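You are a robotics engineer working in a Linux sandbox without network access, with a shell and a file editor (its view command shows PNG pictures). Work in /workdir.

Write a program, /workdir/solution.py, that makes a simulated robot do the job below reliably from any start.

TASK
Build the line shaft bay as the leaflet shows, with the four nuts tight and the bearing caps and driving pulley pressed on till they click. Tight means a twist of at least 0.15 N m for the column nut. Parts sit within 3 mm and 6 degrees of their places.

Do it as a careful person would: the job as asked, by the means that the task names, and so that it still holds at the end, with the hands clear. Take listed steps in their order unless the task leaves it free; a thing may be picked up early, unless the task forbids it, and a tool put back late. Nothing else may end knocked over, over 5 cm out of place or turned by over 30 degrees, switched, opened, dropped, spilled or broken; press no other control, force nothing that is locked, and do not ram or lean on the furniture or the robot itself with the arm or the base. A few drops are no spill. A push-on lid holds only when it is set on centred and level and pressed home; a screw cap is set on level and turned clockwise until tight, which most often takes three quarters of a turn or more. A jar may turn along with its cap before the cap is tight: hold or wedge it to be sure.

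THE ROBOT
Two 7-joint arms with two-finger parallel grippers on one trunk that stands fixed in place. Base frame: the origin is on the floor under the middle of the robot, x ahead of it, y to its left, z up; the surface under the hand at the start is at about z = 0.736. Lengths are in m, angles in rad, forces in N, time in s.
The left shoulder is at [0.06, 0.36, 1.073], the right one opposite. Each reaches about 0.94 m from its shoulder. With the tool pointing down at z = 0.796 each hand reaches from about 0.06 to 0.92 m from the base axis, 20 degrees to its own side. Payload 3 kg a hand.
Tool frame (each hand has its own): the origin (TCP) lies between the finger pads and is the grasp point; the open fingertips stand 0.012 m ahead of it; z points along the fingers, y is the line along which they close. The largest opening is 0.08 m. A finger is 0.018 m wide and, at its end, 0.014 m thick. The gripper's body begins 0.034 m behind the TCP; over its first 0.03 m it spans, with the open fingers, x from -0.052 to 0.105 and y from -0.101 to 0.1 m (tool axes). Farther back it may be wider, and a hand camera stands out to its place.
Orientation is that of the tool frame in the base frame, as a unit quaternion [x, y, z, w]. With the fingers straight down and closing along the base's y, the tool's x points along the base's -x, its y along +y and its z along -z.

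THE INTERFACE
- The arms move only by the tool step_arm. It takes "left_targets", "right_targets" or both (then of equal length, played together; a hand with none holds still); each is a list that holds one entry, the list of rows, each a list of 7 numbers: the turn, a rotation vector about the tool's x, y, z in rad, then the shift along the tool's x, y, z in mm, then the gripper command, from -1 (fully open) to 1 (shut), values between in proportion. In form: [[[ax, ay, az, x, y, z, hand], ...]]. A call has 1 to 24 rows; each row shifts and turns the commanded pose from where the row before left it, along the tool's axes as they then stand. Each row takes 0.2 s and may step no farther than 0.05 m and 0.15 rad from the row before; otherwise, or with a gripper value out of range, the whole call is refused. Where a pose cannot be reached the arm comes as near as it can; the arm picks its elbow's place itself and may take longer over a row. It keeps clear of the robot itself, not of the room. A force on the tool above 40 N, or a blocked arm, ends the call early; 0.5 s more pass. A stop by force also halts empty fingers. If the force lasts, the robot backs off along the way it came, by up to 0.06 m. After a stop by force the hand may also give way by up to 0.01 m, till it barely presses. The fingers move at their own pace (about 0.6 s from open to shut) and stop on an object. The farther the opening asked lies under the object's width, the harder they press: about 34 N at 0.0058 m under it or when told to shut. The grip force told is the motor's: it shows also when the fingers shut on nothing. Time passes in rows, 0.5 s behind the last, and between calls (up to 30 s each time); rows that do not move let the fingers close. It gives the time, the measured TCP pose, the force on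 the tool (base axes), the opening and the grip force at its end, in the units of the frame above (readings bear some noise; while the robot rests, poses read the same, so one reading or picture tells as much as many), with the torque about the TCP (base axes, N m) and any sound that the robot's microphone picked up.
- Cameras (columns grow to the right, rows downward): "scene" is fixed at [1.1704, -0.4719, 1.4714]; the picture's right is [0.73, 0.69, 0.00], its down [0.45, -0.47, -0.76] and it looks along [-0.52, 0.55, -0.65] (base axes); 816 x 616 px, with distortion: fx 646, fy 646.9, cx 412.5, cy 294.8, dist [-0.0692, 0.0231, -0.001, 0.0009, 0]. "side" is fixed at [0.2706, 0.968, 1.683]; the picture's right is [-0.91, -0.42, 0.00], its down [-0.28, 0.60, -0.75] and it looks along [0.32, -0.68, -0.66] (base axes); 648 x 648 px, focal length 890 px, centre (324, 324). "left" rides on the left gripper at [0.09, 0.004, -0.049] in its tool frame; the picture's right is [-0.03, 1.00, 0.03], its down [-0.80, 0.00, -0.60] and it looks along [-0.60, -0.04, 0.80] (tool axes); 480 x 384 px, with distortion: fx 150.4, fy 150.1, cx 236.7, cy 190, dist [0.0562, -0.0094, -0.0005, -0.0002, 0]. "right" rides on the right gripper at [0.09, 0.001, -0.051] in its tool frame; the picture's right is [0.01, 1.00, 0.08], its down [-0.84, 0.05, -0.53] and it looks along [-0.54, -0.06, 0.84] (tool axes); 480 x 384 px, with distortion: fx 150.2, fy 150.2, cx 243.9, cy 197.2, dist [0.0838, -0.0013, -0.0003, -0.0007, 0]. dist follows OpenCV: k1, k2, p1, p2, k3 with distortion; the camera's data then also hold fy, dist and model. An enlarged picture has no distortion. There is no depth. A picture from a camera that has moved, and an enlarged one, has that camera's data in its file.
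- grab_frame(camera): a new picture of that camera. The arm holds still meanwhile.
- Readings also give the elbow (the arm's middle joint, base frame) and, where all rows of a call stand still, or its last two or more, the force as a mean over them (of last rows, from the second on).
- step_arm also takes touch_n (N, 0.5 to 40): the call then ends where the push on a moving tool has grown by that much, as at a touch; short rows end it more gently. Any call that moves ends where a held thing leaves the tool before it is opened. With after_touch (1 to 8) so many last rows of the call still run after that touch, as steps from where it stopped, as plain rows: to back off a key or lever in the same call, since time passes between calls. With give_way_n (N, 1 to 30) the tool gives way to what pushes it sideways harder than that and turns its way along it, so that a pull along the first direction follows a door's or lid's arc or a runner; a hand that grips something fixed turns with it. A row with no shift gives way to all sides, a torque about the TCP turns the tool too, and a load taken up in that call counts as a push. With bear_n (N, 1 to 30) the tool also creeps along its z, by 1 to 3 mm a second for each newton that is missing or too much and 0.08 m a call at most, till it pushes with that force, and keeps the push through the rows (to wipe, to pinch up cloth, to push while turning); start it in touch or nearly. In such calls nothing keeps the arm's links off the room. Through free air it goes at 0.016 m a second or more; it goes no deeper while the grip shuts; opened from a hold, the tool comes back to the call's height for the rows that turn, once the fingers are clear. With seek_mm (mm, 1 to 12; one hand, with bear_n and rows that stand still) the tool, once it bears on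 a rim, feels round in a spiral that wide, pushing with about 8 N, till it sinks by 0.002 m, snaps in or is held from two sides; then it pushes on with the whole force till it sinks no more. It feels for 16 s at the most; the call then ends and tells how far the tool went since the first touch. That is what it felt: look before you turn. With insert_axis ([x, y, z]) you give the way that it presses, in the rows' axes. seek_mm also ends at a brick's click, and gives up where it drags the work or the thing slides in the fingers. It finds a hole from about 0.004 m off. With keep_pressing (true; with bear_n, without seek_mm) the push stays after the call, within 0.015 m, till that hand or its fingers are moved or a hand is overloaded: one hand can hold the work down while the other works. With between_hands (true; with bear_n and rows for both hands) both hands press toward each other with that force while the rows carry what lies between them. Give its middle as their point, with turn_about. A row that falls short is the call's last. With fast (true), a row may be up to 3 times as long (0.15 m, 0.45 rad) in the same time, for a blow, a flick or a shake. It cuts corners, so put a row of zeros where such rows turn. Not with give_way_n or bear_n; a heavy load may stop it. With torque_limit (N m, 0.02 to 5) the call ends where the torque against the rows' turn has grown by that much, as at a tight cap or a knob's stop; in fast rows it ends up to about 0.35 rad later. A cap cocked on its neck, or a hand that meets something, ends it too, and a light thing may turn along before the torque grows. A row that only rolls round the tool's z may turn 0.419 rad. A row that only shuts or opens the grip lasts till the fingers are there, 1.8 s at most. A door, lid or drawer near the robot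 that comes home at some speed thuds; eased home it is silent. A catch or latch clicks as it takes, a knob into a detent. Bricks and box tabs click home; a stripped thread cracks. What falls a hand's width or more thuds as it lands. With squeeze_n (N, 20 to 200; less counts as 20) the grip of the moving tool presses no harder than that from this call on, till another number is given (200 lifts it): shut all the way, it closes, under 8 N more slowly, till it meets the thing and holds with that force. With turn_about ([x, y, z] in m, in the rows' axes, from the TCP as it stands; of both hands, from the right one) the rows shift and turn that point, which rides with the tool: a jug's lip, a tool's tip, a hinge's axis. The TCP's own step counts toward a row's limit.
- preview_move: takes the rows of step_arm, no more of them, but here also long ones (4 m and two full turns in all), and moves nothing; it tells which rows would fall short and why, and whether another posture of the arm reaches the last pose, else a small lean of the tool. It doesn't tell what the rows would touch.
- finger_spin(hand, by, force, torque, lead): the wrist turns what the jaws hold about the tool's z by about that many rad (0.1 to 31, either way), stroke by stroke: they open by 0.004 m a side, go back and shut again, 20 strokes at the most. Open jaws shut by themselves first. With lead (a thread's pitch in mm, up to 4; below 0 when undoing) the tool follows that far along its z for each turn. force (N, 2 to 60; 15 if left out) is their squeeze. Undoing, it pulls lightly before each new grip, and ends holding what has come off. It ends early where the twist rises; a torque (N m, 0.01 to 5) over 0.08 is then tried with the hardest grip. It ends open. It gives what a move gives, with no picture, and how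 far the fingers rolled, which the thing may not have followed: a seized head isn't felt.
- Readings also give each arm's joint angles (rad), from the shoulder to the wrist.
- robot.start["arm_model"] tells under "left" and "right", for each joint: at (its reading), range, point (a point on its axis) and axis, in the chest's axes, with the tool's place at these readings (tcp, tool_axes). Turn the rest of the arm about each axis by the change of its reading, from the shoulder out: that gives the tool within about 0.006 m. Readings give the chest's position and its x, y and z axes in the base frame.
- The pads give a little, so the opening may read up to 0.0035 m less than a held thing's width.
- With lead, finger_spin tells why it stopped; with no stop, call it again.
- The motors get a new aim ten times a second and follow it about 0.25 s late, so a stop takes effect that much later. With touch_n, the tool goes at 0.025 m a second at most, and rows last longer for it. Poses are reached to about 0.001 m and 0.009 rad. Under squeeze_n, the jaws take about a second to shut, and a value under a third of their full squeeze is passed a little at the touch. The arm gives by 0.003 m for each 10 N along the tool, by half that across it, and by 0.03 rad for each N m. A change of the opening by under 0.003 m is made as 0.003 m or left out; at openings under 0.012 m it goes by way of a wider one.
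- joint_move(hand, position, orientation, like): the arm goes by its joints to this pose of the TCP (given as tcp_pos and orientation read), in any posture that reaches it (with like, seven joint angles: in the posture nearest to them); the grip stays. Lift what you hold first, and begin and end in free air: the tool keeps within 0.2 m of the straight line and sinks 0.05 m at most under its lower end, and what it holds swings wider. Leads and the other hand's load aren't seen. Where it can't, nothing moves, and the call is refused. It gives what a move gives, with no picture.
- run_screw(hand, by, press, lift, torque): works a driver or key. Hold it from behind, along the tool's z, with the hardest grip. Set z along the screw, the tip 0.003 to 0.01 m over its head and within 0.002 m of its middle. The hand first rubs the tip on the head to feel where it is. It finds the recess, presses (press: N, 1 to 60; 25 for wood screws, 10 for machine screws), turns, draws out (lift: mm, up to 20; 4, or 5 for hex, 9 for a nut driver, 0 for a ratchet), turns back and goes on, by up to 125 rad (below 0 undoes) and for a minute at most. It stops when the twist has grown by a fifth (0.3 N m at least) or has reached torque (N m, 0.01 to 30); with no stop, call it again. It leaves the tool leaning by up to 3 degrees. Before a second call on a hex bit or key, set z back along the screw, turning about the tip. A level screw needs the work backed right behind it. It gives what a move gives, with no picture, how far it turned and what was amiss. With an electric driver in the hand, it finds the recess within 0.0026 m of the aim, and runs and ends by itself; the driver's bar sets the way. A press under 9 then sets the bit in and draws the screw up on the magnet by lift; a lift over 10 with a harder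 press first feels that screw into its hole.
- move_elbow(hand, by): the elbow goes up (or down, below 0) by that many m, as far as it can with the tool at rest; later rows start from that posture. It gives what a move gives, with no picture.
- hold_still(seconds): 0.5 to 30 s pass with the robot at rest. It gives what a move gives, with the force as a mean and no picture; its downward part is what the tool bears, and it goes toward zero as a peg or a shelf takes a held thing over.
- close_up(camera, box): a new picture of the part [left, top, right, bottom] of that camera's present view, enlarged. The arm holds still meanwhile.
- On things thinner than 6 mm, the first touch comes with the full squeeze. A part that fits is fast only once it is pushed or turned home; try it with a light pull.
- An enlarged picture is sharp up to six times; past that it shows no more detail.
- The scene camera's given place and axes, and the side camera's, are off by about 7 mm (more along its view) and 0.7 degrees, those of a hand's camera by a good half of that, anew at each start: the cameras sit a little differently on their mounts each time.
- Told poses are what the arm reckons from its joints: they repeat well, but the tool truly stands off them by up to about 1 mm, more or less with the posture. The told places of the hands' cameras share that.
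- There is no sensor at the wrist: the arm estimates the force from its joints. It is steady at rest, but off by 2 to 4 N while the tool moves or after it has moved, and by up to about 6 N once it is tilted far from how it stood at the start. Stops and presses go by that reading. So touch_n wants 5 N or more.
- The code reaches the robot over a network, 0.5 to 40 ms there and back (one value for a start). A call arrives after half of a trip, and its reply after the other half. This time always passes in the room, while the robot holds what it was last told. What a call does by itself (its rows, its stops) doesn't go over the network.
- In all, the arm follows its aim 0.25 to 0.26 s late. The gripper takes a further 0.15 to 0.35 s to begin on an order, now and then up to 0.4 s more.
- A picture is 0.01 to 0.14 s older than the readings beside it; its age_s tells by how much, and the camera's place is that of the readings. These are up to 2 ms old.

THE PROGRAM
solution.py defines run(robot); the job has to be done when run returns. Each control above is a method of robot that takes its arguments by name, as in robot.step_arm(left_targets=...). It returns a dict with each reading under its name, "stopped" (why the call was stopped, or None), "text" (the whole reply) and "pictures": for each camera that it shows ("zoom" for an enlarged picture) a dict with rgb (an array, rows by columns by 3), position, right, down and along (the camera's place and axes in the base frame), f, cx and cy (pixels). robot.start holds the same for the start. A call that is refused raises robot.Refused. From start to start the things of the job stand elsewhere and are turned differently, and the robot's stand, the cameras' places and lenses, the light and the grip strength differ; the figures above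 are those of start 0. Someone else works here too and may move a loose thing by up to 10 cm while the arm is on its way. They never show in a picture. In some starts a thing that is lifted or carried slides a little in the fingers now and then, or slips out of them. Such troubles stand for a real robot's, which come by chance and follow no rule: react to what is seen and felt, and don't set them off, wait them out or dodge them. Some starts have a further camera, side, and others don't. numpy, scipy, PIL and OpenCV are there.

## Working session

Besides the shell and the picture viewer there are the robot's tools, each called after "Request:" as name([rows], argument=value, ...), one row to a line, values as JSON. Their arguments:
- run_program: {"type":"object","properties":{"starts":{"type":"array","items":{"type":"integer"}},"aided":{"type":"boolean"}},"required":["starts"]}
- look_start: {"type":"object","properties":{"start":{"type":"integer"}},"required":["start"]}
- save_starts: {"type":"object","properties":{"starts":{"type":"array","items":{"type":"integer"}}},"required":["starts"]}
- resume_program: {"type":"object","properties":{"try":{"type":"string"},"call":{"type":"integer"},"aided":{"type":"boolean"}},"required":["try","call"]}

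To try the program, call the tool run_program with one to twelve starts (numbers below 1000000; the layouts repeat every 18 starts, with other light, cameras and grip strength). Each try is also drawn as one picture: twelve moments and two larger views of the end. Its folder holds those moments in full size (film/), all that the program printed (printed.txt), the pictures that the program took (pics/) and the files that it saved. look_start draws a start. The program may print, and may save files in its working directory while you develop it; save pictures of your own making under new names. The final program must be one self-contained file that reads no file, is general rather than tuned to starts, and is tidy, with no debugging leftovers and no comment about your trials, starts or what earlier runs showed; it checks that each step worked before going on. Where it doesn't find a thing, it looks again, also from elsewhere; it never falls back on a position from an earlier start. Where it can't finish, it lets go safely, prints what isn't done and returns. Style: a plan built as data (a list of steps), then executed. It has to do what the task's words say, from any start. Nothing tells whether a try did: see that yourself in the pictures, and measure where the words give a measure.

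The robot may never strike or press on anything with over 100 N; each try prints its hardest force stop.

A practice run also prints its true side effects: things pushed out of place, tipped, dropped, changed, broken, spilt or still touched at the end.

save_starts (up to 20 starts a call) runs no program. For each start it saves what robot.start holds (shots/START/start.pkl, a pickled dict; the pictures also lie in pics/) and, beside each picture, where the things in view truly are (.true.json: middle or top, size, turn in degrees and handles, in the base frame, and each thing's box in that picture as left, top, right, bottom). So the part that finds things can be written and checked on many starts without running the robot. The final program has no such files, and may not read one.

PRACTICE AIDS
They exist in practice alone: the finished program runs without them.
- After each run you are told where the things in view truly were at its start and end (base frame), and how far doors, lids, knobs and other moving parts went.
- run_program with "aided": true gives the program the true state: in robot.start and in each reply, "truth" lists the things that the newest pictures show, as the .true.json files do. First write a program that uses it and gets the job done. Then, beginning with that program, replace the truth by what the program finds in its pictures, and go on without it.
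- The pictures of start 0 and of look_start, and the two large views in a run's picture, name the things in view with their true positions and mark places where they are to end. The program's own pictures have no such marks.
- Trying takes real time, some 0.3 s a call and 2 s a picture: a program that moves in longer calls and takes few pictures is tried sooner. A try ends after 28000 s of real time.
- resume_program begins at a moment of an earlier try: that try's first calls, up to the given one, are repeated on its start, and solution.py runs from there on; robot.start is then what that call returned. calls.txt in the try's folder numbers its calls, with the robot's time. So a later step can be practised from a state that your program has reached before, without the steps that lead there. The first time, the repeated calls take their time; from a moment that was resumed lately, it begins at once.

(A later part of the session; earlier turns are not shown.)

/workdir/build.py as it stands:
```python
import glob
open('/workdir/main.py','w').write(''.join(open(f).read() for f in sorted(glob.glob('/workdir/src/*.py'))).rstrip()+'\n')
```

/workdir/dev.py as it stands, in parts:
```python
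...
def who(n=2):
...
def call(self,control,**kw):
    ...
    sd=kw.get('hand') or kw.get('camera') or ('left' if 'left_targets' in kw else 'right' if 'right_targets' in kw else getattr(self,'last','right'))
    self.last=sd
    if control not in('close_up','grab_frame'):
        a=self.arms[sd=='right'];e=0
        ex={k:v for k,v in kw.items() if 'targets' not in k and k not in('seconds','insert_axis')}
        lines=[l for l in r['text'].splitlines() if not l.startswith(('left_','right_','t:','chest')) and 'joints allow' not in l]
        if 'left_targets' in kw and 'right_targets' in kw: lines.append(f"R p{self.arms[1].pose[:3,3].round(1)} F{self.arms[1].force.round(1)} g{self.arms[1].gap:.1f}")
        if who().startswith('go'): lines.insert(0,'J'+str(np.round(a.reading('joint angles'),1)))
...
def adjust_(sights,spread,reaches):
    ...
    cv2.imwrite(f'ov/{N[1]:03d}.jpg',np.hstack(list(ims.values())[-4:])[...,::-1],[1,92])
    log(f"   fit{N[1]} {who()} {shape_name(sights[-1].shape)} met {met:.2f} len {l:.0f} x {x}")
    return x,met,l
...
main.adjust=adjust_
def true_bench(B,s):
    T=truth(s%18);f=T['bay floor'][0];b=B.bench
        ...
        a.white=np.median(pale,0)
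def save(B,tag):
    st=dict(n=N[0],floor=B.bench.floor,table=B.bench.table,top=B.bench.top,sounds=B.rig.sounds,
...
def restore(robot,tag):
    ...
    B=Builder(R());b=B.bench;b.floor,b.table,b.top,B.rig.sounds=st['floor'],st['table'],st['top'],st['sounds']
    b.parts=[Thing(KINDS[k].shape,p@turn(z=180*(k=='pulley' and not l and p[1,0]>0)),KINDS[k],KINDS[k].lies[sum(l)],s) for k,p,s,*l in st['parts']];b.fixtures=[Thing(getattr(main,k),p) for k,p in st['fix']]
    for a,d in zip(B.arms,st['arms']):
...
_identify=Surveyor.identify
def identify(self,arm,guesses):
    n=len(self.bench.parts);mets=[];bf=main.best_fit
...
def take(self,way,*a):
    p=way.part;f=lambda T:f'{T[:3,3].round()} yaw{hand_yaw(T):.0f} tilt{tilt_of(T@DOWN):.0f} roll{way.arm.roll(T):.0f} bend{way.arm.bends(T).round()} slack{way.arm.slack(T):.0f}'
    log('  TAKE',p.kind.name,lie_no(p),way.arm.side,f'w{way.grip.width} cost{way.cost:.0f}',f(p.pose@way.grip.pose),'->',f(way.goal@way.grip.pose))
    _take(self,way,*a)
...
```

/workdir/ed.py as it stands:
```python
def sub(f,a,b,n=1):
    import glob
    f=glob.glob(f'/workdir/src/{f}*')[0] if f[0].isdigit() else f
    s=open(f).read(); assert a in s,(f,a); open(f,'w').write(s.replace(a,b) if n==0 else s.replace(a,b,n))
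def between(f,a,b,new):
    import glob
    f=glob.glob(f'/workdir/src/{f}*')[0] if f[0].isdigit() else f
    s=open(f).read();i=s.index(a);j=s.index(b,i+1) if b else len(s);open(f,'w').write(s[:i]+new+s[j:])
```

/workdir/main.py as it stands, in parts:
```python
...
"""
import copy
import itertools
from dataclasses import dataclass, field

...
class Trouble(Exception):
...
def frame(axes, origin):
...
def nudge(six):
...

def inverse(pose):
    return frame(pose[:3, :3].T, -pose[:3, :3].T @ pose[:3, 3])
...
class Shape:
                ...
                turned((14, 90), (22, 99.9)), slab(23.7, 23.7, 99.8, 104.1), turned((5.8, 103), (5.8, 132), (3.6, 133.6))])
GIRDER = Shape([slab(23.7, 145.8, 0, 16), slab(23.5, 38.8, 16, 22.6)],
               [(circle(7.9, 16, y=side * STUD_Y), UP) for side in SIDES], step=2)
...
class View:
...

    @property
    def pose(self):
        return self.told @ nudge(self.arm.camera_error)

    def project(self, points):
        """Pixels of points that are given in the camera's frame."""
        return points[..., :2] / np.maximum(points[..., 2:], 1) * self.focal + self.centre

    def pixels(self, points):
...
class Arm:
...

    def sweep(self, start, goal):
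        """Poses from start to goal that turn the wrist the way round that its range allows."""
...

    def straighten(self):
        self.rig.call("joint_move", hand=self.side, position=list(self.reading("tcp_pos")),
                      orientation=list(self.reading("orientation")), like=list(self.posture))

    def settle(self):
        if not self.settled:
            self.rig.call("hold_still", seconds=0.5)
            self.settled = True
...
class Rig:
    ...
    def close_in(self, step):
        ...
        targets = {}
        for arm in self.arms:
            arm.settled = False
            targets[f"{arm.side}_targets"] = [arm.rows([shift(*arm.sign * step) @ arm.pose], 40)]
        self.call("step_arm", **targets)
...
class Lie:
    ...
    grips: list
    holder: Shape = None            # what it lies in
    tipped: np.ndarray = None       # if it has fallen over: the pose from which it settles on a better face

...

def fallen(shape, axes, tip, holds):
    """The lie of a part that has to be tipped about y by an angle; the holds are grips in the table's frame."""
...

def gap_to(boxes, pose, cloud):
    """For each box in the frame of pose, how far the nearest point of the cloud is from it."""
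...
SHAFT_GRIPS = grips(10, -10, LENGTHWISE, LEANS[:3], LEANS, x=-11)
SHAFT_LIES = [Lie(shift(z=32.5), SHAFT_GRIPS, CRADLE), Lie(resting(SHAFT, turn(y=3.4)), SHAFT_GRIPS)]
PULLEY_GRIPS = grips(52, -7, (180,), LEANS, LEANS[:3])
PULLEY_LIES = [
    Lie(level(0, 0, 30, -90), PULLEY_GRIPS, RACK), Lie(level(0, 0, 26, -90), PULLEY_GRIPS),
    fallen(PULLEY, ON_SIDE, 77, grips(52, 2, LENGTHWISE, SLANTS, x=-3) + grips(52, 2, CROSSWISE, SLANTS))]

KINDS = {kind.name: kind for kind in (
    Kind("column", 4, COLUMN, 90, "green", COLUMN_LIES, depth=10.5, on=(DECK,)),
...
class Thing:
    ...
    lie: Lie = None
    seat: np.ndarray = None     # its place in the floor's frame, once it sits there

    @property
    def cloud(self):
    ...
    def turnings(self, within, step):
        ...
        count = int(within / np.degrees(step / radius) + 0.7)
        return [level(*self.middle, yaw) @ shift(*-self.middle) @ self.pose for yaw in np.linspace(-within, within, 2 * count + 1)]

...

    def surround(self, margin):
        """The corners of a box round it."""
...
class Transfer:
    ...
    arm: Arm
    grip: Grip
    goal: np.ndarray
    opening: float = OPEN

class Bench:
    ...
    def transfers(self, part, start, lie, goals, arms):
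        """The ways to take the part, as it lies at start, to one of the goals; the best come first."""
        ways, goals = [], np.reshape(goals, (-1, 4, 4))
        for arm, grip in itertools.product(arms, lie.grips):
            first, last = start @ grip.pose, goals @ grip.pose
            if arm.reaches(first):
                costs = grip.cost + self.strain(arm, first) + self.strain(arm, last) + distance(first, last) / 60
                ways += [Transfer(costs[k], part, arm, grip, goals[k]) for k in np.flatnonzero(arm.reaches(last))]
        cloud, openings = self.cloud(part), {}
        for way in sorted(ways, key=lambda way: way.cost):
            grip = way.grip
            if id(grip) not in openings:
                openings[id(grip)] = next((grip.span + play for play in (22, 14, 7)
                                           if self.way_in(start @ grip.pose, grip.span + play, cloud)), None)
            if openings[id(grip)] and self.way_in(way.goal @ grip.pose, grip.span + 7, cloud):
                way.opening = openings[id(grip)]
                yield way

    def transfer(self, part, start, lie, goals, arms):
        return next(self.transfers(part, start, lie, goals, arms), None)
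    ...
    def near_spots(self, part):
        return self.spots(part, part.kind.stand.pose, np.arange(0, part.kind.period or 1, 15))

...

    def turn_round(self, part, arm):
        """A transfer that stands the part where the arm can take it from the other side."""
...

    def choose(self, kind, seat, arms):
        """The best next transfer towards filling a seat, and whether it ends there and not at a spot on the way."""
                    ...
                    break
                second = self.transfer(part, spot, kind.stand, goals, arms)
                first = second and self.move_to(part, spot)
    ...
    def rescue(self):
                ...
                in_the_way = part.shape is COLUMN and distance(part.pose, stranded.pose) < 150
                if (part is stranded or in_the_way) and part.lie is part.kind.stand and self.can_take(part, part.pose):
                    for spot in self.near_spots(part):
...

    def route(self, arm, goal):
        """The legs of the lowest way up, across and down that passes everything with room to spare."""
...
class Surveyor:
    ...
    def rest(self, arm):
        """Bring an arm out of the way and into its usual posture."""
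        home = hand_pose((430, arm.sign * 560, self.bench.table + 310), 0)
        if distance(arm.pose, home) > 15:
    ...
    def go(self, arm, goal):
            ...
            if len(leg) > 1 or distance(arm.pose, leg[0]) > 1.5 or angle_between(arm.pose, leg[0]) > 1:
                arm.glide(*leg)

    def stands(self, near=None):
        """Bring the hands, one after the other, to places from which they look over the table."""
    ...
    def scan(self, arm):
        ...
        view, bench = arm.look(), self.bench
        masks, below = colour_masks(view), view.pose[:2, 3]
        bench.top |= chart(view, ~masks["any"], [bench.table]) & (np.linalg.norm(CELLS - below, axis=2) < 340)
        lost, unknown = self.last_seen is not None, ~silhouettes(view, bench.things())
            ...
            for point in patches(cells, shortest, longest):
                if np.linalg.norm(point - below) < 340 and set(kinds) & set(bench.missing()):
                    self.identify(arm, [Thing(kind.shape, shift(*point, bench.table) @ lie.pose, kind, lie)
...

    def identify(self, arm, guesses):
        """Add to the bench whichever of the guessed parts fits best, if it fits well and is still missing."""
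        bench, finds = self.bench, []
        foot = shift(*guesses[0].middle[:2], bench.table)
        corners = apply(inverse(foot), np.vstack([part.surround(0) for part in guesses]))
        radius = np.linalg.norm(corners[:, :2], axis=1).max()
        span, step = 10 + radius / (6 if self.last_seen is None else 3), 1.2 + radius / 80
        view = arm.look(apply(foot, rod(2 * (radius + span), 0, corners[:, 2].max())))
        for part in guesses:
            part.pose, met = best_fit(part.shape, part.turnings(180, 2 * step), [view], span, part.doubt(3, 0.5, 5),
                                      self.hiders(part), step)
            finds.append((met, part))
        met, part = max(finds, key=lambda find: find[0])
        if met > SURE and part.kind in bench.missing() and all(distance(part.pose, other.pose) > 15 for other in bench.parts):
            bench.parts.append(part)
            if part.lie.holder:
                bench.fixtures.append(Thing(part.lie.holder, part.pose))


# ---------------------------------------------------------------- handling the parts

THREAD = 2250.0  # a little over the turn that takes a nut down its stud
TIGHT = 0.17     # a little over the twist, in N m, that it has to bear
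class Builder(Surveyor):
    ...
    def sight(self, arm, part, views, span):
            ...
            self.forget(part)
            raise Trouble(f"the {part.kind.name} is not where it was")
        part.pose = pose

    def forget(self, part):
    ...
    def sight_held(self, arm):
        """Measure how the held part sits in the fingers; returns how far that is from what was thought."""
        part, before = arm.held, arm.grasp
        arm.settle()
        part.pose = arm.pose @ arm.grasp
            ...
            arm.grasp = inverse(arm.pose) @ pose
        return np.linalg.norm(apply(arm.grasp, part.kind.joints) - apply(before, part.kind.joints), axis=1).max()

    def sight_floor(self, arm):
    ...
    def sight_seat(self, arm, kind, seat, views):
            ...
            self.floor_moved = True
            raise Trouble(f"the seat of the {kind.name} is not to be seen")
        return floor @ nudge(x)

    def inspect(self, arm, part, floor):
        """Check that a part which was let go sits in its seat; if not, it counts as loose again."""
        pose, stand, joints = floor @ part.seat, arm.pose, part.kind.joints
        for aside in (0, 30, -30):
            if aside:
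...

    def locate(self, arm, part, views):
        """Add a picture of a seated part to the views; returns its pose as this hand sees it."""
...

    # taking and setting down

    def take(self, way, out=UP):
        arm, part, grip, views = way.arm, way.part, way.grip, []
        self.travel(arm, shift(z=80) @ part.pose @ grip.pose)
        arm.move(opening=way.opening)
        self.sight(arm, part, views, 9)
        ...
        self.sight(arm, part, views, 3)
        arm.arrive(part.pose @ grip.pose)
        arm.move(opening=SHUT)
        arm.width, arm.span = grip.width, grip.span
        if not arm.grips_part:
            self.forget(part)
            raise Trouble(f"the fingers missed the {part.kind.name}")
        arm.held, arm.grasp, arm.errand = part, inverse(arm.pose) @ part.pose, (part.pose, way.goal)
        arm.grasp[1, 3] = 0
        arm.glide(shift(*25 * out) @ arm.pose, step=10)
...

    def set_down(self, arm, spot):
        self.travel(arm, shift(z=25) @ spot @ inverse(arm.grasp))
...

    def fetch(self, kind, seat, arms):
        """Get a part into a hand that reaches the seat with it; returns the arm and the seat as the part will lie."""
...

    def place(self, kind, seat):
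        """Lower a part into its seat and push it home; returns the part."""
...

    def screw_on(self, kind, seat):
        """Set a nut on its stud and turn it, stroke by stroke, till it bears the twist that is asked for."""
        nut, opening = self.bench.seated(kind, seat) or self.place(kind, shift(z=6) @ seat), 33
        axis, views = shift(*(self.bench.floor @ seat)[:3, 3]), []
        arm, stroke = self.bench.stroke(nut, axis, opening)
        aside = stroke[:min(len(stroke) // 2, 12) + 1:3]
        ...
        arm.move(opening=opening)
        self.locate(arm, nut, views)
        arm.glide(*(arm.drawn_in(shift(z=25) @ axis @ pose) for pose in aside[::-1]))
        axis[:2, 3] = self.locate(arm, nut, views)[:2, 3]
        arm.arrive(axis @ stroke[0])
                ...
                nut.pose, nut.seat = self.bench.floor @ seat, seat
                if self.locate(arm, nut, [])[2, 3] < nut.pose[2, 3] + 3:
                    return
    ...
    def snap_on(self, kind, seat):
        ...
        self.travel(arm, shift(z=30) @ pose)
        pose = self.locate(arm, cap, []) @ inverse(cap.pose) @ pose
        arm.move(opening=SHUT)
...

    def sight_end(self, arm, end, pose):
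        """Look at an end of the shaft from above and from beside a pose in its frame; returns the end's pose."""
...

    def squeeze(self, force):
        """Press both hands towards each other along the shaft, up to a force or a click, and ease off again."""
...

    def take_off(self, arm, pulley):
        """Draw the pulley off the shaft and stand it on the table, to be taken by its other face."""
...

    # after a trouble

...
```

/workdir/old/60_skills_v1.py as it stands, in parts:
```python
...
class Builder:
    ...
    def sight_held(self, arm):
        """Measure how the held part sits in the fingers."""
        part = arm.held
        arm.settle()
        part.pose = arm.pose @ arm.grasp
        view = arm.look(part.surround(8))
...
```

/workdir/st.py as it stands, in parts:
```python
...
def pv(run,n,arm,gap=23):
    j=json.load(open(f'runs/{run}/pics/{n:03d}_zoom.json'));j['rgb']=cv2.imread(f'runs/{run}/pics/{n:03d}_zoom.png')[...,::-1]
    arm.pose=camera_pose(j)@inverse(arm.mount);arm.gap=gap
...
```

```bash
cd /workdir && cp -r src old/src_030 && python3 - <<'E'
from ed import *
# ---- shapes
sub('20','GIRDER = Shape(','STUD = Shape([turned((5.8, 122), (5.8, 132), (3.6, 133.6))], step=0.7)\nGIRDER = Shape(')
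# ---- arm
between('40','    def sweep(','    def straighten','''    def sweep(self, start, goal, via=()):
        """Poses from start to goal, by way of some points, that turn the wrist the way round that its range allows."""
        yaw = hand_yaw(start)
        swing = (self.sign * (self.roll(goal) - self.roll(start))
                 + wrap(bearing_of(self.to_wrist(goal)) - bearing_of(self.to_wrist(start))))
        first, last = turn(z=-yaw) @ start, turn(z=-yaw - swing) @ goal
        corners = np.vstack([start[:3, 3], *via, goal[:3, 3]])
        run = np.r_[0, np.linalg.norm(np.diff(corners, axis=0), axis=1).cumsum()]
        count = int(max(run[-1] / 36, (abs(swing) + angle_between(first, last)) / 7.5)) + 2
        return [self.drawn_in(frame((turn(z=yaw + swing * share) @ blend(first, last, share))[:3, :3],
                                    [np.interp(share * run[-1], run, values) for values in corners.T]))
                for share in np.linspace(0, 1, count)]

    def expect(self, pose, within):
        if distance(self.pose, pose) > within or angle_between(self.pose, pose) > within:
            raise Trouble(f"the {self.side} arm fell short of its aim")

    def arrive(self, pose):
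        """Go to a pose nearby and take out most of what the joints' friction leaves over."""
        self.glide(pose, step=15)
        for _ in range(2):
            if np.linalg.norm((self.pose - pose)[:3, 3] * (1, 1, 0.5)) > 0.8:
                self.glide(blend(self.pose, pose, 0.7))
        self.expect(pose, 3.5)

''')
between('40','    def straighten','    def settle','''    def straighten(self):
        """Bring the arm back to its usual posture, if there is a way."""
        with contextlib.suppress(Trouble):
            self.rig.call("joint_move", hand=self.side, position=list(self.reading("tcp_pos")),
                          orientation=list(self.reading("orientation")), like=list(self.posture))

''')
sub('10','import copy\n','import contextlib\nimport copy\n')
sub('10','from dataclasses import dataclass, field','from dataclasses import dataclass')
sub('10','def inverse(pose):','''def spun(pose, yaw, point):
    """The pose, turned about the vertical through a point."""
    return level(*point, yaw) @ shift(*-point) @ pose


def inverse(pose):''')
# ---- bench
sub('50','''    holder: Shape = None            # what it lies in
''','''    turns: tuple = (0,)             # the turns about the vertical at which these grips fit
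    holder: Shape = None            # what it lies in
''')
between('50','def fallen(','def gap_to','''def fallen(shape, axes, tip, holds, turns=(0,)):
    """The lie of a part that has to be tipped about y by an angle, if any; the holds are grips in the table's frame."""
    pose = resting(shape, axes)
    holds = [Grip(inverse(pose) @ grip.pose, grip.width, grip.span, grip.cost) for grip in holds]
    return Lie(pose, [grip for grip in holds if gap_to(gripper_boxes(0)[4:], grip.pose, shape.cloud).min() > 5], turns,
               tipped=resting(shape, turn(y=tip) @ axes) if tip else None)


''')
between('50','''
    @property
    def stand(self):''','''

AROUND''','')
sub('50','Lie(shift(z=32.5), SHAFT_GRIPS, CRADLE)','Lie(shift(z=32.5), SHAFT_GRIPS, holder=CRADLE)')
between('50','PULLEY_LIES = [','KINDS = ','''PULLEY_LIES = [
    Lie(shift(z=30), PULLEY_GRIPS, LENGTHWISE, RACK), Lie(shift(z=26), PULLEY_GRIPS, LENGTHWISE),
    fallen(PULLEY, ON_SIDE, 0, grips(52, 2, (180,), SLANTS[-2:], x=-2), AROUND)]

''')
sub('50','''    seat: np.ndarray = None     # its place in the floor's frame, once it sits there
''','''    seat: np.ndarray = None     # its place in the floor's frame, once it sits there
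    met: float = 1.0            # how well its shape fitted when it was found
''')
sub('50','''    @property
    def period(self):
        return 360 if''','''    @property
    def stand(self):
        """The lie in which it is set down on the bare table."""
        return self.kind.lies[1] if self.lie.holder else self.lie

    @property
    def period(self):
        return 360 if''')
sub('50','[level(*self.middle, yaw) @ shift(*-self.middle) @ self.pose for','[spun(self.pose, yaw, self.middle) for')
sub('50','''    def surround(self, margin):''','''    def overlaps(self, other):
        return any(room_round(a.shape, a.pose, [b.middle]) < 4 for a, b in ((self, other), (other, self)))

    def surround(self, margin):''')
sub('50','''    grip: Grip
    goal: np.ndarray''','''    grip: Grip
    start: np.ndarray
    goal: np.ndarray''')
between('50','        ways, goals = [], np.reshape','    def transfer(self','''        ways, goals = [], np.reshape(goals, (-1, 4, 4))
        for arm, grip, pose in itertools.product(arms, lie.grips, [spun(start, yaw, start[:3, 3]) for yaw in lie.turns]):
            first, last = pose @ grip.pose, goals @ grip.pose
            if arm.reaches(first):
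                costs = grip.cost + self.strain(arm, first) + self.strain(arm, last) + distance(first, last) / 60
                ways += [Transfer(costs[k], part, arm, grip, pose, goals[k]) for k in np.flatnonzero(arm.reaches(last))]
        cloud, openings = self.cloud(part), {}
        for way in sorted(ways, key=lambda way: way.cost):
            span, first = way.grip.span, way.start @ way.grip.pose
            if first.tobytes() not in openings:
                openings[first.tobytes()] = next((span + play for play, room in ((22, 29), (14, 19), (7, 7))
                                                  if self.way_in(first, span + room, cloud)), None)
            way.opening = openings[first.tobytes()]
            if way.opening and self.way_in(way.goal @ way.grip.pose, span + 7, cloud):
                yield way

''')
sub('50','self.spots(part, part.kind.stand.pose, np','self.spots(part, part.stand.pose, np')
sub('50','self.transfer(part, spot, kind.stand, goals, arms)','self.transfer(part, spot, part.stand, goals, arms)')
sub('50','and part.lie is part.kind.stand and','and not part.lie.holder and')
between('50','    def turn_round','    def choose','''    def half_turn(self, pulley, arm):
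        """A transfer that stands the pulley on the table, and the poses in which the hand goes round it there."""
        lie, cloud = Lie(PULLEY_LIES[1].pose, PULLEY_GRIPS), self.cloud(pulley)
        for way in self.transfers(pulley, pulley.pose, lie, self.all_spots(pulley, lie.pose), [arm]):
            for side in SIDES:
                poses = [way.goal @ grip_pose(-7, 180 + side * yaw, 0) for yaw in range(0, 181, 20)]
                poses.append(way.goal @ turn(z=180) @ way.grip.pose)
                if all(arm.reaches(pose) and self.hand_clear(pose, OPEN, cloud, 5, 12) for pose in poses):
                    if self.way_in(poses[-1], OPEN, cloud):
                        return way, poses
        raise Trouble("there is no room to turn the pulley round")

''')
between('50','    def route(self',None,'''    def detour(self, arm, start, goal):
        """The poses of a level way that carries a part round the bay floor rather than over it."""
        def cost(poses):
            points = np.array(poses)[:, :3, 3]
            over = (abs(apply(inverse(self.floor), points)[:, :2]) < FLOOR.high[:2] + 25).all(1)
            return np.linalg.norm(np.diff(points, axis=0), axis=1) @ (1 + 5 * (over | ~arm.reaches(np.array(poses), 0)))[1:]

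        (x, y, z), (side, front) = apply(inverse(self.floor), goal[:3, 3]), FLOOR.high[:2] + 50
        ring = apply(self.floor, [(-side, y, z), (-side, -front, z), (x, -front, z), (side, -front, z), (side, y, z)])
        vias = [()] + [ring[a:b][::order] for a, b in itertools.combinations(range(6), 2) for order in SIDES]
        return min((arm.sweep(start, goal, via) for via in vias), key=cost)

    def route(self, arm, goal):
        """The legs of the lowest way up, across and down that passes everything with room to spare."""
        cloud, start = self.cloud(), arm.pose
        lowest = max(start[2, 3], goal[2, 3], 0 if arm.held else self.table + 170)
        for height in lowest + np.arange(0, 300, 15):
            ends = [shift(z=height - pose[2, 3]) @ pose for pose in (start, goal)]
            across = self.detour(arm, *ends) if arm.held else arm.sweep(*ends)
            if all(self.hand_clear(pose, arm.gap, cloud, 12, 15)
                   and (not arm.held or room_round(arm.held.shape, pose @ arm.grasp, cloud) >= 12) for pose in across):
                return [across[:1], across[1:], [arm.drawn_in(goal)]]
        raise Trouble("no free way for the hand")


''')
# ---- survey
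sub('60','(430, arm.sign * 560,','(620, arm.sign * 560,')
sub('60','''                arm.glide(*leg)
''','''                arm.glide(*leg)
                arm.expect(leg[-1], 35)
''')
sub('60','''                if np.linalg.norm(point - below) < 340 and set(kinds) & set(bench.missing()):''','''                if np.linalg.norm(point - below) < 340 and set(kinds) & missing:''')
sub('60','''        masks, below = colour_masks(view), view.pose[:2, 3]
''','''        masks, below, missing = colour_masks(view), view.pose[:2, 3], set(bench.missing())
''')
between('60','    def identify(',None,'''    def identify(self, arm, guesses):
        """Add to the bench whichever of the guessed parts fits best, if it fits well and better than its rivals."""
        bench = self.bench
        foot = shift(*guesses[0].middle[:2], bench.table)
        corners = apply(inverse(foot), np.vstack([part.surround(0) for part in guesses]))
        radius = np.linalg.norm(corners[:, :2], axis=1).max()
        span, step = 10 + radius / (6 if self.last_seen is None else 3), 1.2 + radius / 80
        view = arm.look(apply(foot, rod(2 * (radius + span), 0, corners[:, 2].max())))
        for part in guesses:
            part.pose, part.met = best_fit(part.shape, part.turnings(180, 2 * step), [view], span, part.doubt(3, 0.5, 5),
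                                           self.hiders(part), step)
        part = max(guesses, key=lambda guess: guess.met)
        rivals = [thing for thing in bench.things() if thing.shape is not part.lie.holder and thing.overlaps(part)]
        if part.kind not in bench.missing() + [rival.kind for rival in rivals]:
            rivals.append(min((other for other in bench.parts if other.kind is part.kind), key=lambda other: other.met))
        if part.met > max([SURE] + [rival.met + 0.05 for rival in rivals]):
            bench.parts = [other for other in bench.parts if other not in rivals] + [part]
            if part.lie.holder and part.lie.holder not in [fixture.shape for fixture in bench.fixtures]:
                bench.fixtures.append(Thing(part.lie.holder, part.pose))


''')
# ---- skills
sub('70','''            raise Trouble(f"the {part.kind.name} is not where it was")
        part.pose = pose
''','''            raise Trouble(f"the {part.kind.name} is not where it was")
        part.pose, part.met = pose, 1.0
''')
sub('70','''            raise Trouble(f"the seat of the {kind.name} is not to be seen")
        return floor @ nudge(x)
''','''            raise Trouble(f"the seat of the {kind.name} is not to be seen")
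        floor = floor @ nudge(x)
        if kind.shape is NUT:
            column = shift(*seat[:2, 3], DECK_Z)
            return fit(STUD, floor @ column, views, (1, 1, 0, 0, 0, 0))[0] @ inverse(column)
        return floor
''')
between('70','    def locate(','    # taking and','''    def locate(self, part, views):
        """The pose of a seated part as the views show it."""
        poses = [part.pose @ shift(*out * part.kind.axis) for out in (0, -2, -4, -6, 2, 4)]
        pose, met = max((fit(part.shape, pose, views, (2, 2, 2, 0, 0, 0), self.hiders(part), (3, 2) + FINE) for pose in poses),
                        key=lambda found: found[1])
        if met < 0.3:
            self.floor_moved = True
            raise Trouble(f"the {part.kind.name} is not to be seen in its seat")
        return pose

''')
sub('70','''        arm, part, grip, views = way.arm, way.part, way.grip, []
''','''        arm, part, grip, views = way.arm, way.part, way.grip, []
        part.pose = way.start
''')
sub('70','''        arm.arrive(part.pose @ grip.pose)
        arm.move(opening=SHUT)
''','''        arm.arrive(part.pose @ grip.pose)
        self.grasp(way, out)

    def grasp(self, way, out=UP):
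        """Shut the fingers on a part and draw it out of its place."""
        arm, part, grip = way.arm, way.part, way.grip
        arm.move(opening=SHUT)
''')
between('70','    def set_down(','    def fetch(','''    def lower(self, arm, spot):
        """Carry the held part to a spot, till it touches what is under it."""
        self.travel(arm, shift(z=25) @ spot @ inverse(arm.grasp))
        self.sight_held(arm)
        rest = spot @ inverse(arm.grasp)
        arm.glide(shift(z=15) @ rest, shift(z=5) @ rest, step=10)
        arm.expect(rest, 10)
        arm.move(shift(z=-2) @ rest, step=2, touch_n=6)

    def set_down(self, arm, spot):
        self.lower(arm, spot)
        self.release(arm, spot)

    def relay(self, way):
        """Set a part down on the table; one that had fallen over is then looked for anew."""
        self.set_down(way.arm, way.goal)
        way.part.lie = way.part.stand
        if way.part.fallen:
            self.forget(way.part)
            self.find_parts()

''')
between('70','    def place(self','    def screw_on','''    def line_up(self, arm, kind, seat):
        """Bring the held part just over its seat; returns the floor's pose as this hand sees it there."""
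        views = []
        self.travel(arm, shift(z=kind.depth + 50) @ self.bench.floor @ seat @ inverse(arm.grasp) @ shift(y=30))
        self.sight_floor(arm)
        floor = self.sight_seat(arm, kind, seat, views)
        arm.glide(arm.drawn_in(shift(z=kind.depth + 10) @ floor @ seat @ inverse(arm.grasp)), step=20)
        self.sight_held(arm)
        floor = self.sight_seat(arm, kind, seat, views)
        arm.arrive(shift(z=kind.depth + 2) @ floor @ seat @ inverse(arm.grasp))
        return floor

    def place(self, kind, seat):
        """Lower a part into its seat and push it home; returns the part."""
        arm, seat = self.fetch(kind, seat, self.arms)
        for pushes in ([{}], [{}, {"seek_mm": 2}], [{}, {"seek_mm": 3}]):
            floor = self.line_up(arm, kind, seat)
            home = floor @ seat @ inverse(arm.grasp)
            arm.move(shift(z=-0.5) @ home, step=3, touch_n=7)
            for options in pushes:
                arm.bear_down(kind.push, **options)
                if arm.pose[2, 3] < home[2, 3] + 2:
                    part = self.release(arm, self.bench.floor @ seat, seat)
                    if not self.rig.clicked:
                        self.inspect(arm, part, floor)
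                    return part
            arm.glide(arm.drawn_in(shift(z=kind.depth + 5) @ home), step=5)
        raise Trouble(f"the {kind.name} does not go into its seat")

''')
sub('70','''        axis, views = shift(*(self.bench.floor @ seat)[:3, 3]), []
''','''        axis = shift(*(self.bench.floor @ seat)[:3, 3])
''')
sub('70','''        self.locate(arm, nut, views)
''','''        view = arm.look(nut.surround(8))
''')
sub('70','self.locate(arm, nut, views)[:2, 3]','self.locate(nut, [view, arm.look(nut.surround(8))])[:2, 3]')
sub('70','self.locate(arm, nut, [])','self.locate(nut, [arm.look(nut.surround(8))])')
sub('70','self.locate(arm, cap, [])','self.locate(cap, [arm.look(cap.surround(8))])')
between('70','    def sight_end(','    def squeeze(','''    def sight_end(self, arm, part, end, pose):
        """Look at a part at an end of the shaft, from above and from beside a pose in the end's frame.

        The end's x points along the shaft. Returns its pose as this hand sees it.
        """
        floor, region = self.bench.floor, apply(self.bench.floor @ end, slab(60, 60, -22, 22))
        self.travel(arm, floor @ shift(z=80) @ end @ shift(-25) @ pose)
        view = arm.look(region)
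        arm.glide(arm.drawn_in(floor @ shift(0, -70, 35) @ end @ shift(-30) @ pose), step=20)
        return self.locate(part, [view, arm.look(region)]) @ inverse(part.pose) @ floor @ end

    def touch_end(self, arm, part, end, opening, leans):
        """Put the side of the fingertips against a part at an end of the shaft, and keep them there."""
        place = self.bench.floor @ end
        poses = [place @ turn(x=roll) @ hand_pose((0, 0, 0), 0, lean) @ shift(9, 0, -9) for roll in ROLLS for lean in leans]
        pose = inverse(place) @ self.bench.best_pose(poses, opening, [arm], part)[1]
        place = self.sight_end(arm, part, end, pose)
        arm.glide(place @ shift(-25, 0, 20) @ pose, place @ shift(-8) @ pose, step=15, opening=opening)
        arm.arrive(place @ shift(-0.5) @ pose)
        arm.busy = True

    def back_shaft(self):
        """Hold the left hand behind the shaft's left end, if it is not there yet."""
        if not self.arms[0].busy:
            self.touch_end(self.arms[0], self.bench.shaft, SHAFT_SEAT @ shift(SHAFT.low[0]), SHUT, (0, 15, 30))

''')
between('70','    def take_off(','    # after a trouble','''    def slide_on(self, arm, seat):
        """Slide the held pulley onto the shaft's end; returns the pulley."""
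        end, axis = level(*seat[:3, 3], 180), self.bench.floor[:3, 0]
        floor = self.sight_end(arm, self.bench.shaft, end, inverse(end) @ seat @ inverse(arm.grasp)) @ inverse(end)
        arm.busy = True
        self.back_shaft()
        self.sight_held(arm)
        home = floor @ seat @ inverse(arm.grasp)
        arm.glide(shift(*axis * 26) @ home, step=15)
        arm.arrive(shift(*axis * 21) @ home)
        arm.move(shift(*-axis) @ home, step=3, touch_n=7)
        self.squeeze(12)
        if (arm.pose - home)[:3, 3] @ axis > 8:
            arm.glide(shift(*axis * 26) @ home, step=5)
            raise Trouble("the pulley does not go onto the shaft")
        return self.release(arm, self.bench.floor @ seat, seat)

    def push_home(self, arm, pulley):
        """Push the pulley's hub with the fingertips and draw both hands back; returns whether it has clicked."""
        if not self.rig.clicked:
            self.back_shaft()
            self.touch_end(arm, pulley, shift(11) @ level(*pulley.seat[:3, 3], 180), 12, (20, 30))
            self.squeeze(33)
        self.rig.close_in(-6 * self.bench.floor[:3, 0])
        for either in self.arms:
            either.busy = False
        return self.rig.clicked

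    def turn_round(self, arm, pulley):
        """Draw the pulley off the shaft, stand it on the table and take it from the other side before it can roll."""
        way, poses = self.bench.half_turn(pulley, arm)
        self.take(way, self.bench.floor[:3, 0])
        pulley.seat, pulley.lie, arm.errand = None, PULLEY_LIES[1], (way.goal, way.goal)
        self.lower(arm, way.goal)
        pulley.pose, arm.held = way.goal @ turn(z=180), None
        arm.move(None, None, None, opening=arm.span + 3)
        arm.glide(*poses, opening=OPEN)
        self.grasp(way)

    def press_on(self, kind, seat):
        """Put the pulley on and press it till it clicks. Its faces look alike, but it clicks only one way round."""
        arm, pulley = self.arms[1], self.bench.seated(kind, seat)
        if not pulley:
            pulley = self.slide_on(arm, shift(-25) @ self.fetch(kind, shift(25) @ seat, [arm])[1])
        if not self.push_home(arm, pulley):
            seat = pulley.seat
            self.turn_round(arm, pulley)
            if not self.push_home(arm, self.slide_on(arm, seat)):
                raise Trouble("the pulley did not click")

''')
sub('70','''        for arm in self.arms:
            self.rest(arm)
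''','''        for arm in sorted(self.arms, key=lambda arm: -arm.pose[2, 3]):
            self.rest(arm)
''')
sub('70','''; returns how far that is from what was thought."""
        part, before = arm.held, arm.grasp
''','''."""
        part = arm.held
''')
sub('70','''        return np.linalg.norm(apply(arm.grasp, part.kind.joints) - apply(before, part.kind.joints), axis=1).max()
''','')
sub('dev.py',"""    self.last=sd
""","""    self.last=sd
    if control=='close_up':
        import json
        os.makedirs('raw',exist_ok=True);pc=r['pictures']['zoom'];cv2.imwrite(f'raw/{N[0]}.jpg',pc['rgb'][...,::-1],[1,96])
        json.dump({k:np.asarray(v).tolist() for k,v in pc.items() if k!='rgb'},open(f'raw/{N[0]}.json','w'))
""")
sub('dev.py','''fit{N[1]} {who()}''','''fit{N[1]} @{N[0]} {who()}''')
sub('dev.py','f(p.pose@way.grip.pose)','f(way.start@way.grip.pose)')
between('dev.py','def true_bench','def save(','')
sub('dev.py',"p@turn(z=180*(k=='pulley' and not l and p[1,0]>0))","p")
sub('st.py',"pics/{n:03d}_zoom.json","raw/{n}.json");sub('st.py',"pics/{n:03d}_zoom.png","raw/{n}.jpg")
E
python3 build.py && time python3 t12.py
```

```text
0 RESCUE nut[692. -99.]->[484.   0.] c:l15 c:l27 c:r43 c:r111* g:l7 g:l16 n:l15 [l150/10] n:r20 [r105/10] n:l4 [l300/0] n:r4 [r300/0] b:l8 b:l18 s:r18 c:l8 [0] c:l17 [0] p:r6 slack55 [0,60] [20,103] 9
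1 c:r52 c:r14 c:r29 c:l70 >:l6 g:r38 >:l8 g:r8 n:r57 [r60/40] n:r15 [r300/0] n:r8 [r300/0] n:r5 [r300/0] b:r32 b:r9 s:r12 c:r54 [20] >:l17 c:r10 [0] p:r9 slack79 [30,30] [20,115] 8
2 c:l5 c:l41 c:r89* c:r102* g:l7 g:l24 n:l4 [l300/0] n:l33 [l60/30] n:l5 [l300/0] n:l6 [l300/0] b:l8 b:l30 s:r36 c:l8 [0] c:l28 [10] p:r23 slack41 [0,95] [36,47] 7
3 c:r37 c:r6 c:l32 c:l40 g:l42 >:l18 g:r20 n:r28 [r60/30] n:r6 [r300/0] n:r4 [r300/0] n:r5 [r300/0] b:r31 >:l6 b:r9 s:r11 c:r22 [10] >:l11 c:r9 [0] p:r9 slack92 [20,47] [20,121] 5
4 c:l17 c:r33 c:l29 c:r100* g:l10 >:l10 g:r18 n:l15 [l150/10] n:r41 [r60/30] n:l4 [l300/0] n:r15 [r300/0] b:l7 >:l10 b:r32 s:r19 c:l6 [0] c:r44 [10] p:r14 slack46 [0,63] [22,48] 7
5 c:r15 c:r4 c:r8 c:r62 >:l7 g:r8 >:l7 g:r9 n:r15 [r158/10] n:r6 [r300/0] n:r4 [r300/0] n:r14 [r300/0] b:r7 >:l19 b:r11 s:r10 c:r7 [0] c:r11 [0] p:r9 slack109 [30,30] [20,120] 7
6 c:l17 c:r13 c:l29 c:r67* g:l8 g:l68 n:l15 [l135/10] n:r15 [r300/0] n:r4 [l300/0] n:r5 [r300/0] b:l7 >:l23 b:r9 s:r9 c:l9 [0] c:r15 [0] p:r8 slack77 [0,57] [20,90] 6
7 c:r6 c:r25 c:r27 >:l97* c:r7 >:l12 g:r8 >:l31 g:r12 n:r5 [r300/0] n:r5 [r300/0] n:r4 [r300/0] n:r14 [r300/0] b:r5 b:r19 s:r10 c:r8 [0] c:r19 [0] p:r9 slack178 [56,35] [20,209] 8
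8 c:l6 c:l28 c:r67* c:r77* g:l8 g:l21 n:l5 [l300/0] n:l25 [l60/20] n:l5 [l300/0] n:r15 [l300/0] b:l8 b:l18 s:r30 c:l9 [0] c:l22 [10] p:r18 slack46 [0,96] [22,39] 7
9 c:l16 c:r8 c:l27 c:r37 g:l8 >:l9 g:r8 n:l15 [l300/0] n:r9 [r300/0] n:l4 [l300/0] n:r15 [r300/0] b:l8 >:l10 b:r10 s:r11 c:l7 [0] c:r45 [0] p:r9 slack84 [0,73] [20,87] 7
10 c:r16 >:l14 c:r8 c:l55* c:r60 g:l8 >:l10 g:r8 n:r14 [r142/10] n:r5 [r300/0] n:l4 [r300/0] n:r4 [r300/0] b:l17 >:l28 b:r10 s:r9 c:r7 [0] >:l9 c:r10 [0] p:r9 slack109 [0,42] [20,123] 7
11 c:r19 c:r15 c:l29 c:l37 g:l9 >:l18 g:r8 n:l14 [r165/10] n:r15 [r300/0] n:r3 [r300/0] n:r5 [r300/0] b:l7 >:l17 b:r11 s:r11 c:l6 [0] >:l11 c:r12 [0] p:r10 slack71 [0,60] [20,58] 6
12 RESCUE nut[754. -31.]->[540.   4.] c:l19 c:l36 >:r40 c:l7 c:r99* g:l8 g:l22 n:l20 [l105/10] n:l31 [l60/30] n:l4 [l300/0] n:l5 [l300/0] b:l9 b:l28 s:r40 c:l9 [0] c:l43 [10] p:r18 slack32 [0,47] [22,48] 8
13 c:r18 c:r24 c:l5 c:l96* g:l18 >:l7 g:r9 n:r15 [r300/0] n:r5 [r300/0] n:r3 [r300/0] n:r4 [r300/0] b:r13 >:l44 b:r9 s:r11 c:r8 [0] c:r24 [0] p:r10 slack85 [0,29] [20,78] 6
14 c:r27 c:r27 c:l76* c:l90* g:l28 >:l9 g:r8 n:r20 [r105/10] n:r5 [r300/0] n:l4 [r300/0] n:r5 [r300/0] b:r7 b:r9 s:r8 c:l40 [0] >:l28 c:r10 [0] p:r8 slack104 [10,33] [20,122] 7
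15 RESCUE column[812.  88.]->[528.   0.] RESCUE bearing[824.   8.]->[496. -96.] c:r16 c:r7 c:r13 c:l78* g:l17 g:l49 n:r15 [r300/0] n:r6 [r300/0] n:l3 [r300/0] n:r5 [r300/0] b:r9 >:l7 b:r9 s:r9 c:l29 [0] c:r44 [0] p:r8 slack170 [10,51] [20,214] 9
16 c:r18 c:r27 c:l27 c:l31 g:l8 >:l9 g:r8 n:r14 [r300/0] n:r5 [r300/0] n:l4 [r300/0] n:r5 [r300/0] b:r6 b:r24 s:r9 c:l7 [0] >:l8 c:r10 [0] p:r9 slack134 [0,52] [20,155] 6
17 c:r8 c:r25 c:l19 c:r100* g:l19 >:l8 g:r8 n:r6 [r300/0] n:r5 [r300/0] n:l4 [r300/0] n:r14 [r300/0] b:r8 b:r35 s:r10 c:r6 [0] c:r10 [0] p:r9 slack144 [10,54] [20,150] 8
real	2m7.712s
user	2m5.087s
sys	0m0.431s
```

```bash
cd /workdir && ls && wc -l src/* && cat build.py ed.py
```

```text
__pycache__
build.py
cj.py
data
dev.py
ed.py
lg.sh
main.py
montage.py
off.py
old
pd.py
pics
runs
sheet.py
shots
slips.py
sol_dev.py
sol_topple.py
solution.py
src
st.py
start0
states
t1.py
t10.py
t11.py
t12.py
t13.py
t14.py
t15.py
t16.py
t17.py
t18.py
t2.py
t3.py
t4.py
t5.py
t6.py
t7.py
t8.py
t9.py
truth.py
tw.py
v
  189 src/10_geometry.py
   62 src/20_shapes.py
  225 src/30_vision.py
   79 src/35_chart.py
  237 src/40_arm.py
  401 src/50_bench.py
  167 src/60_survey.py
  381 src/70_skills.py
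   46 src/80_plan.py
 1787 total
import glob
open('/workdir/main.py','w').write(''.join(open(f).read() for f in sorted(glob.glob('/workdir/src/*.py'))).rstrip()+'\n')
def sub(f,a,b,n=1):
    import glob
    f=glob.glob(f'/workdir/src/{f}*')[0] if f[0].isdigit() else f
    s=open(f).read(); assert a in s,(f,a); open(f,'w').write(s.replace(a,b) if n==0 else s.replace(a,b,n))
def between(f,a,b,new):
    import glob
    f=glob.glob(f'/workdir/src/{f}*')[0] if f[0].isdigit() else f
    s=open(f).read();i=s.index(a);j=s.index(b,i+1) if b else len(s);open(f,'w').write(s[:i]+new+s[j:])
```

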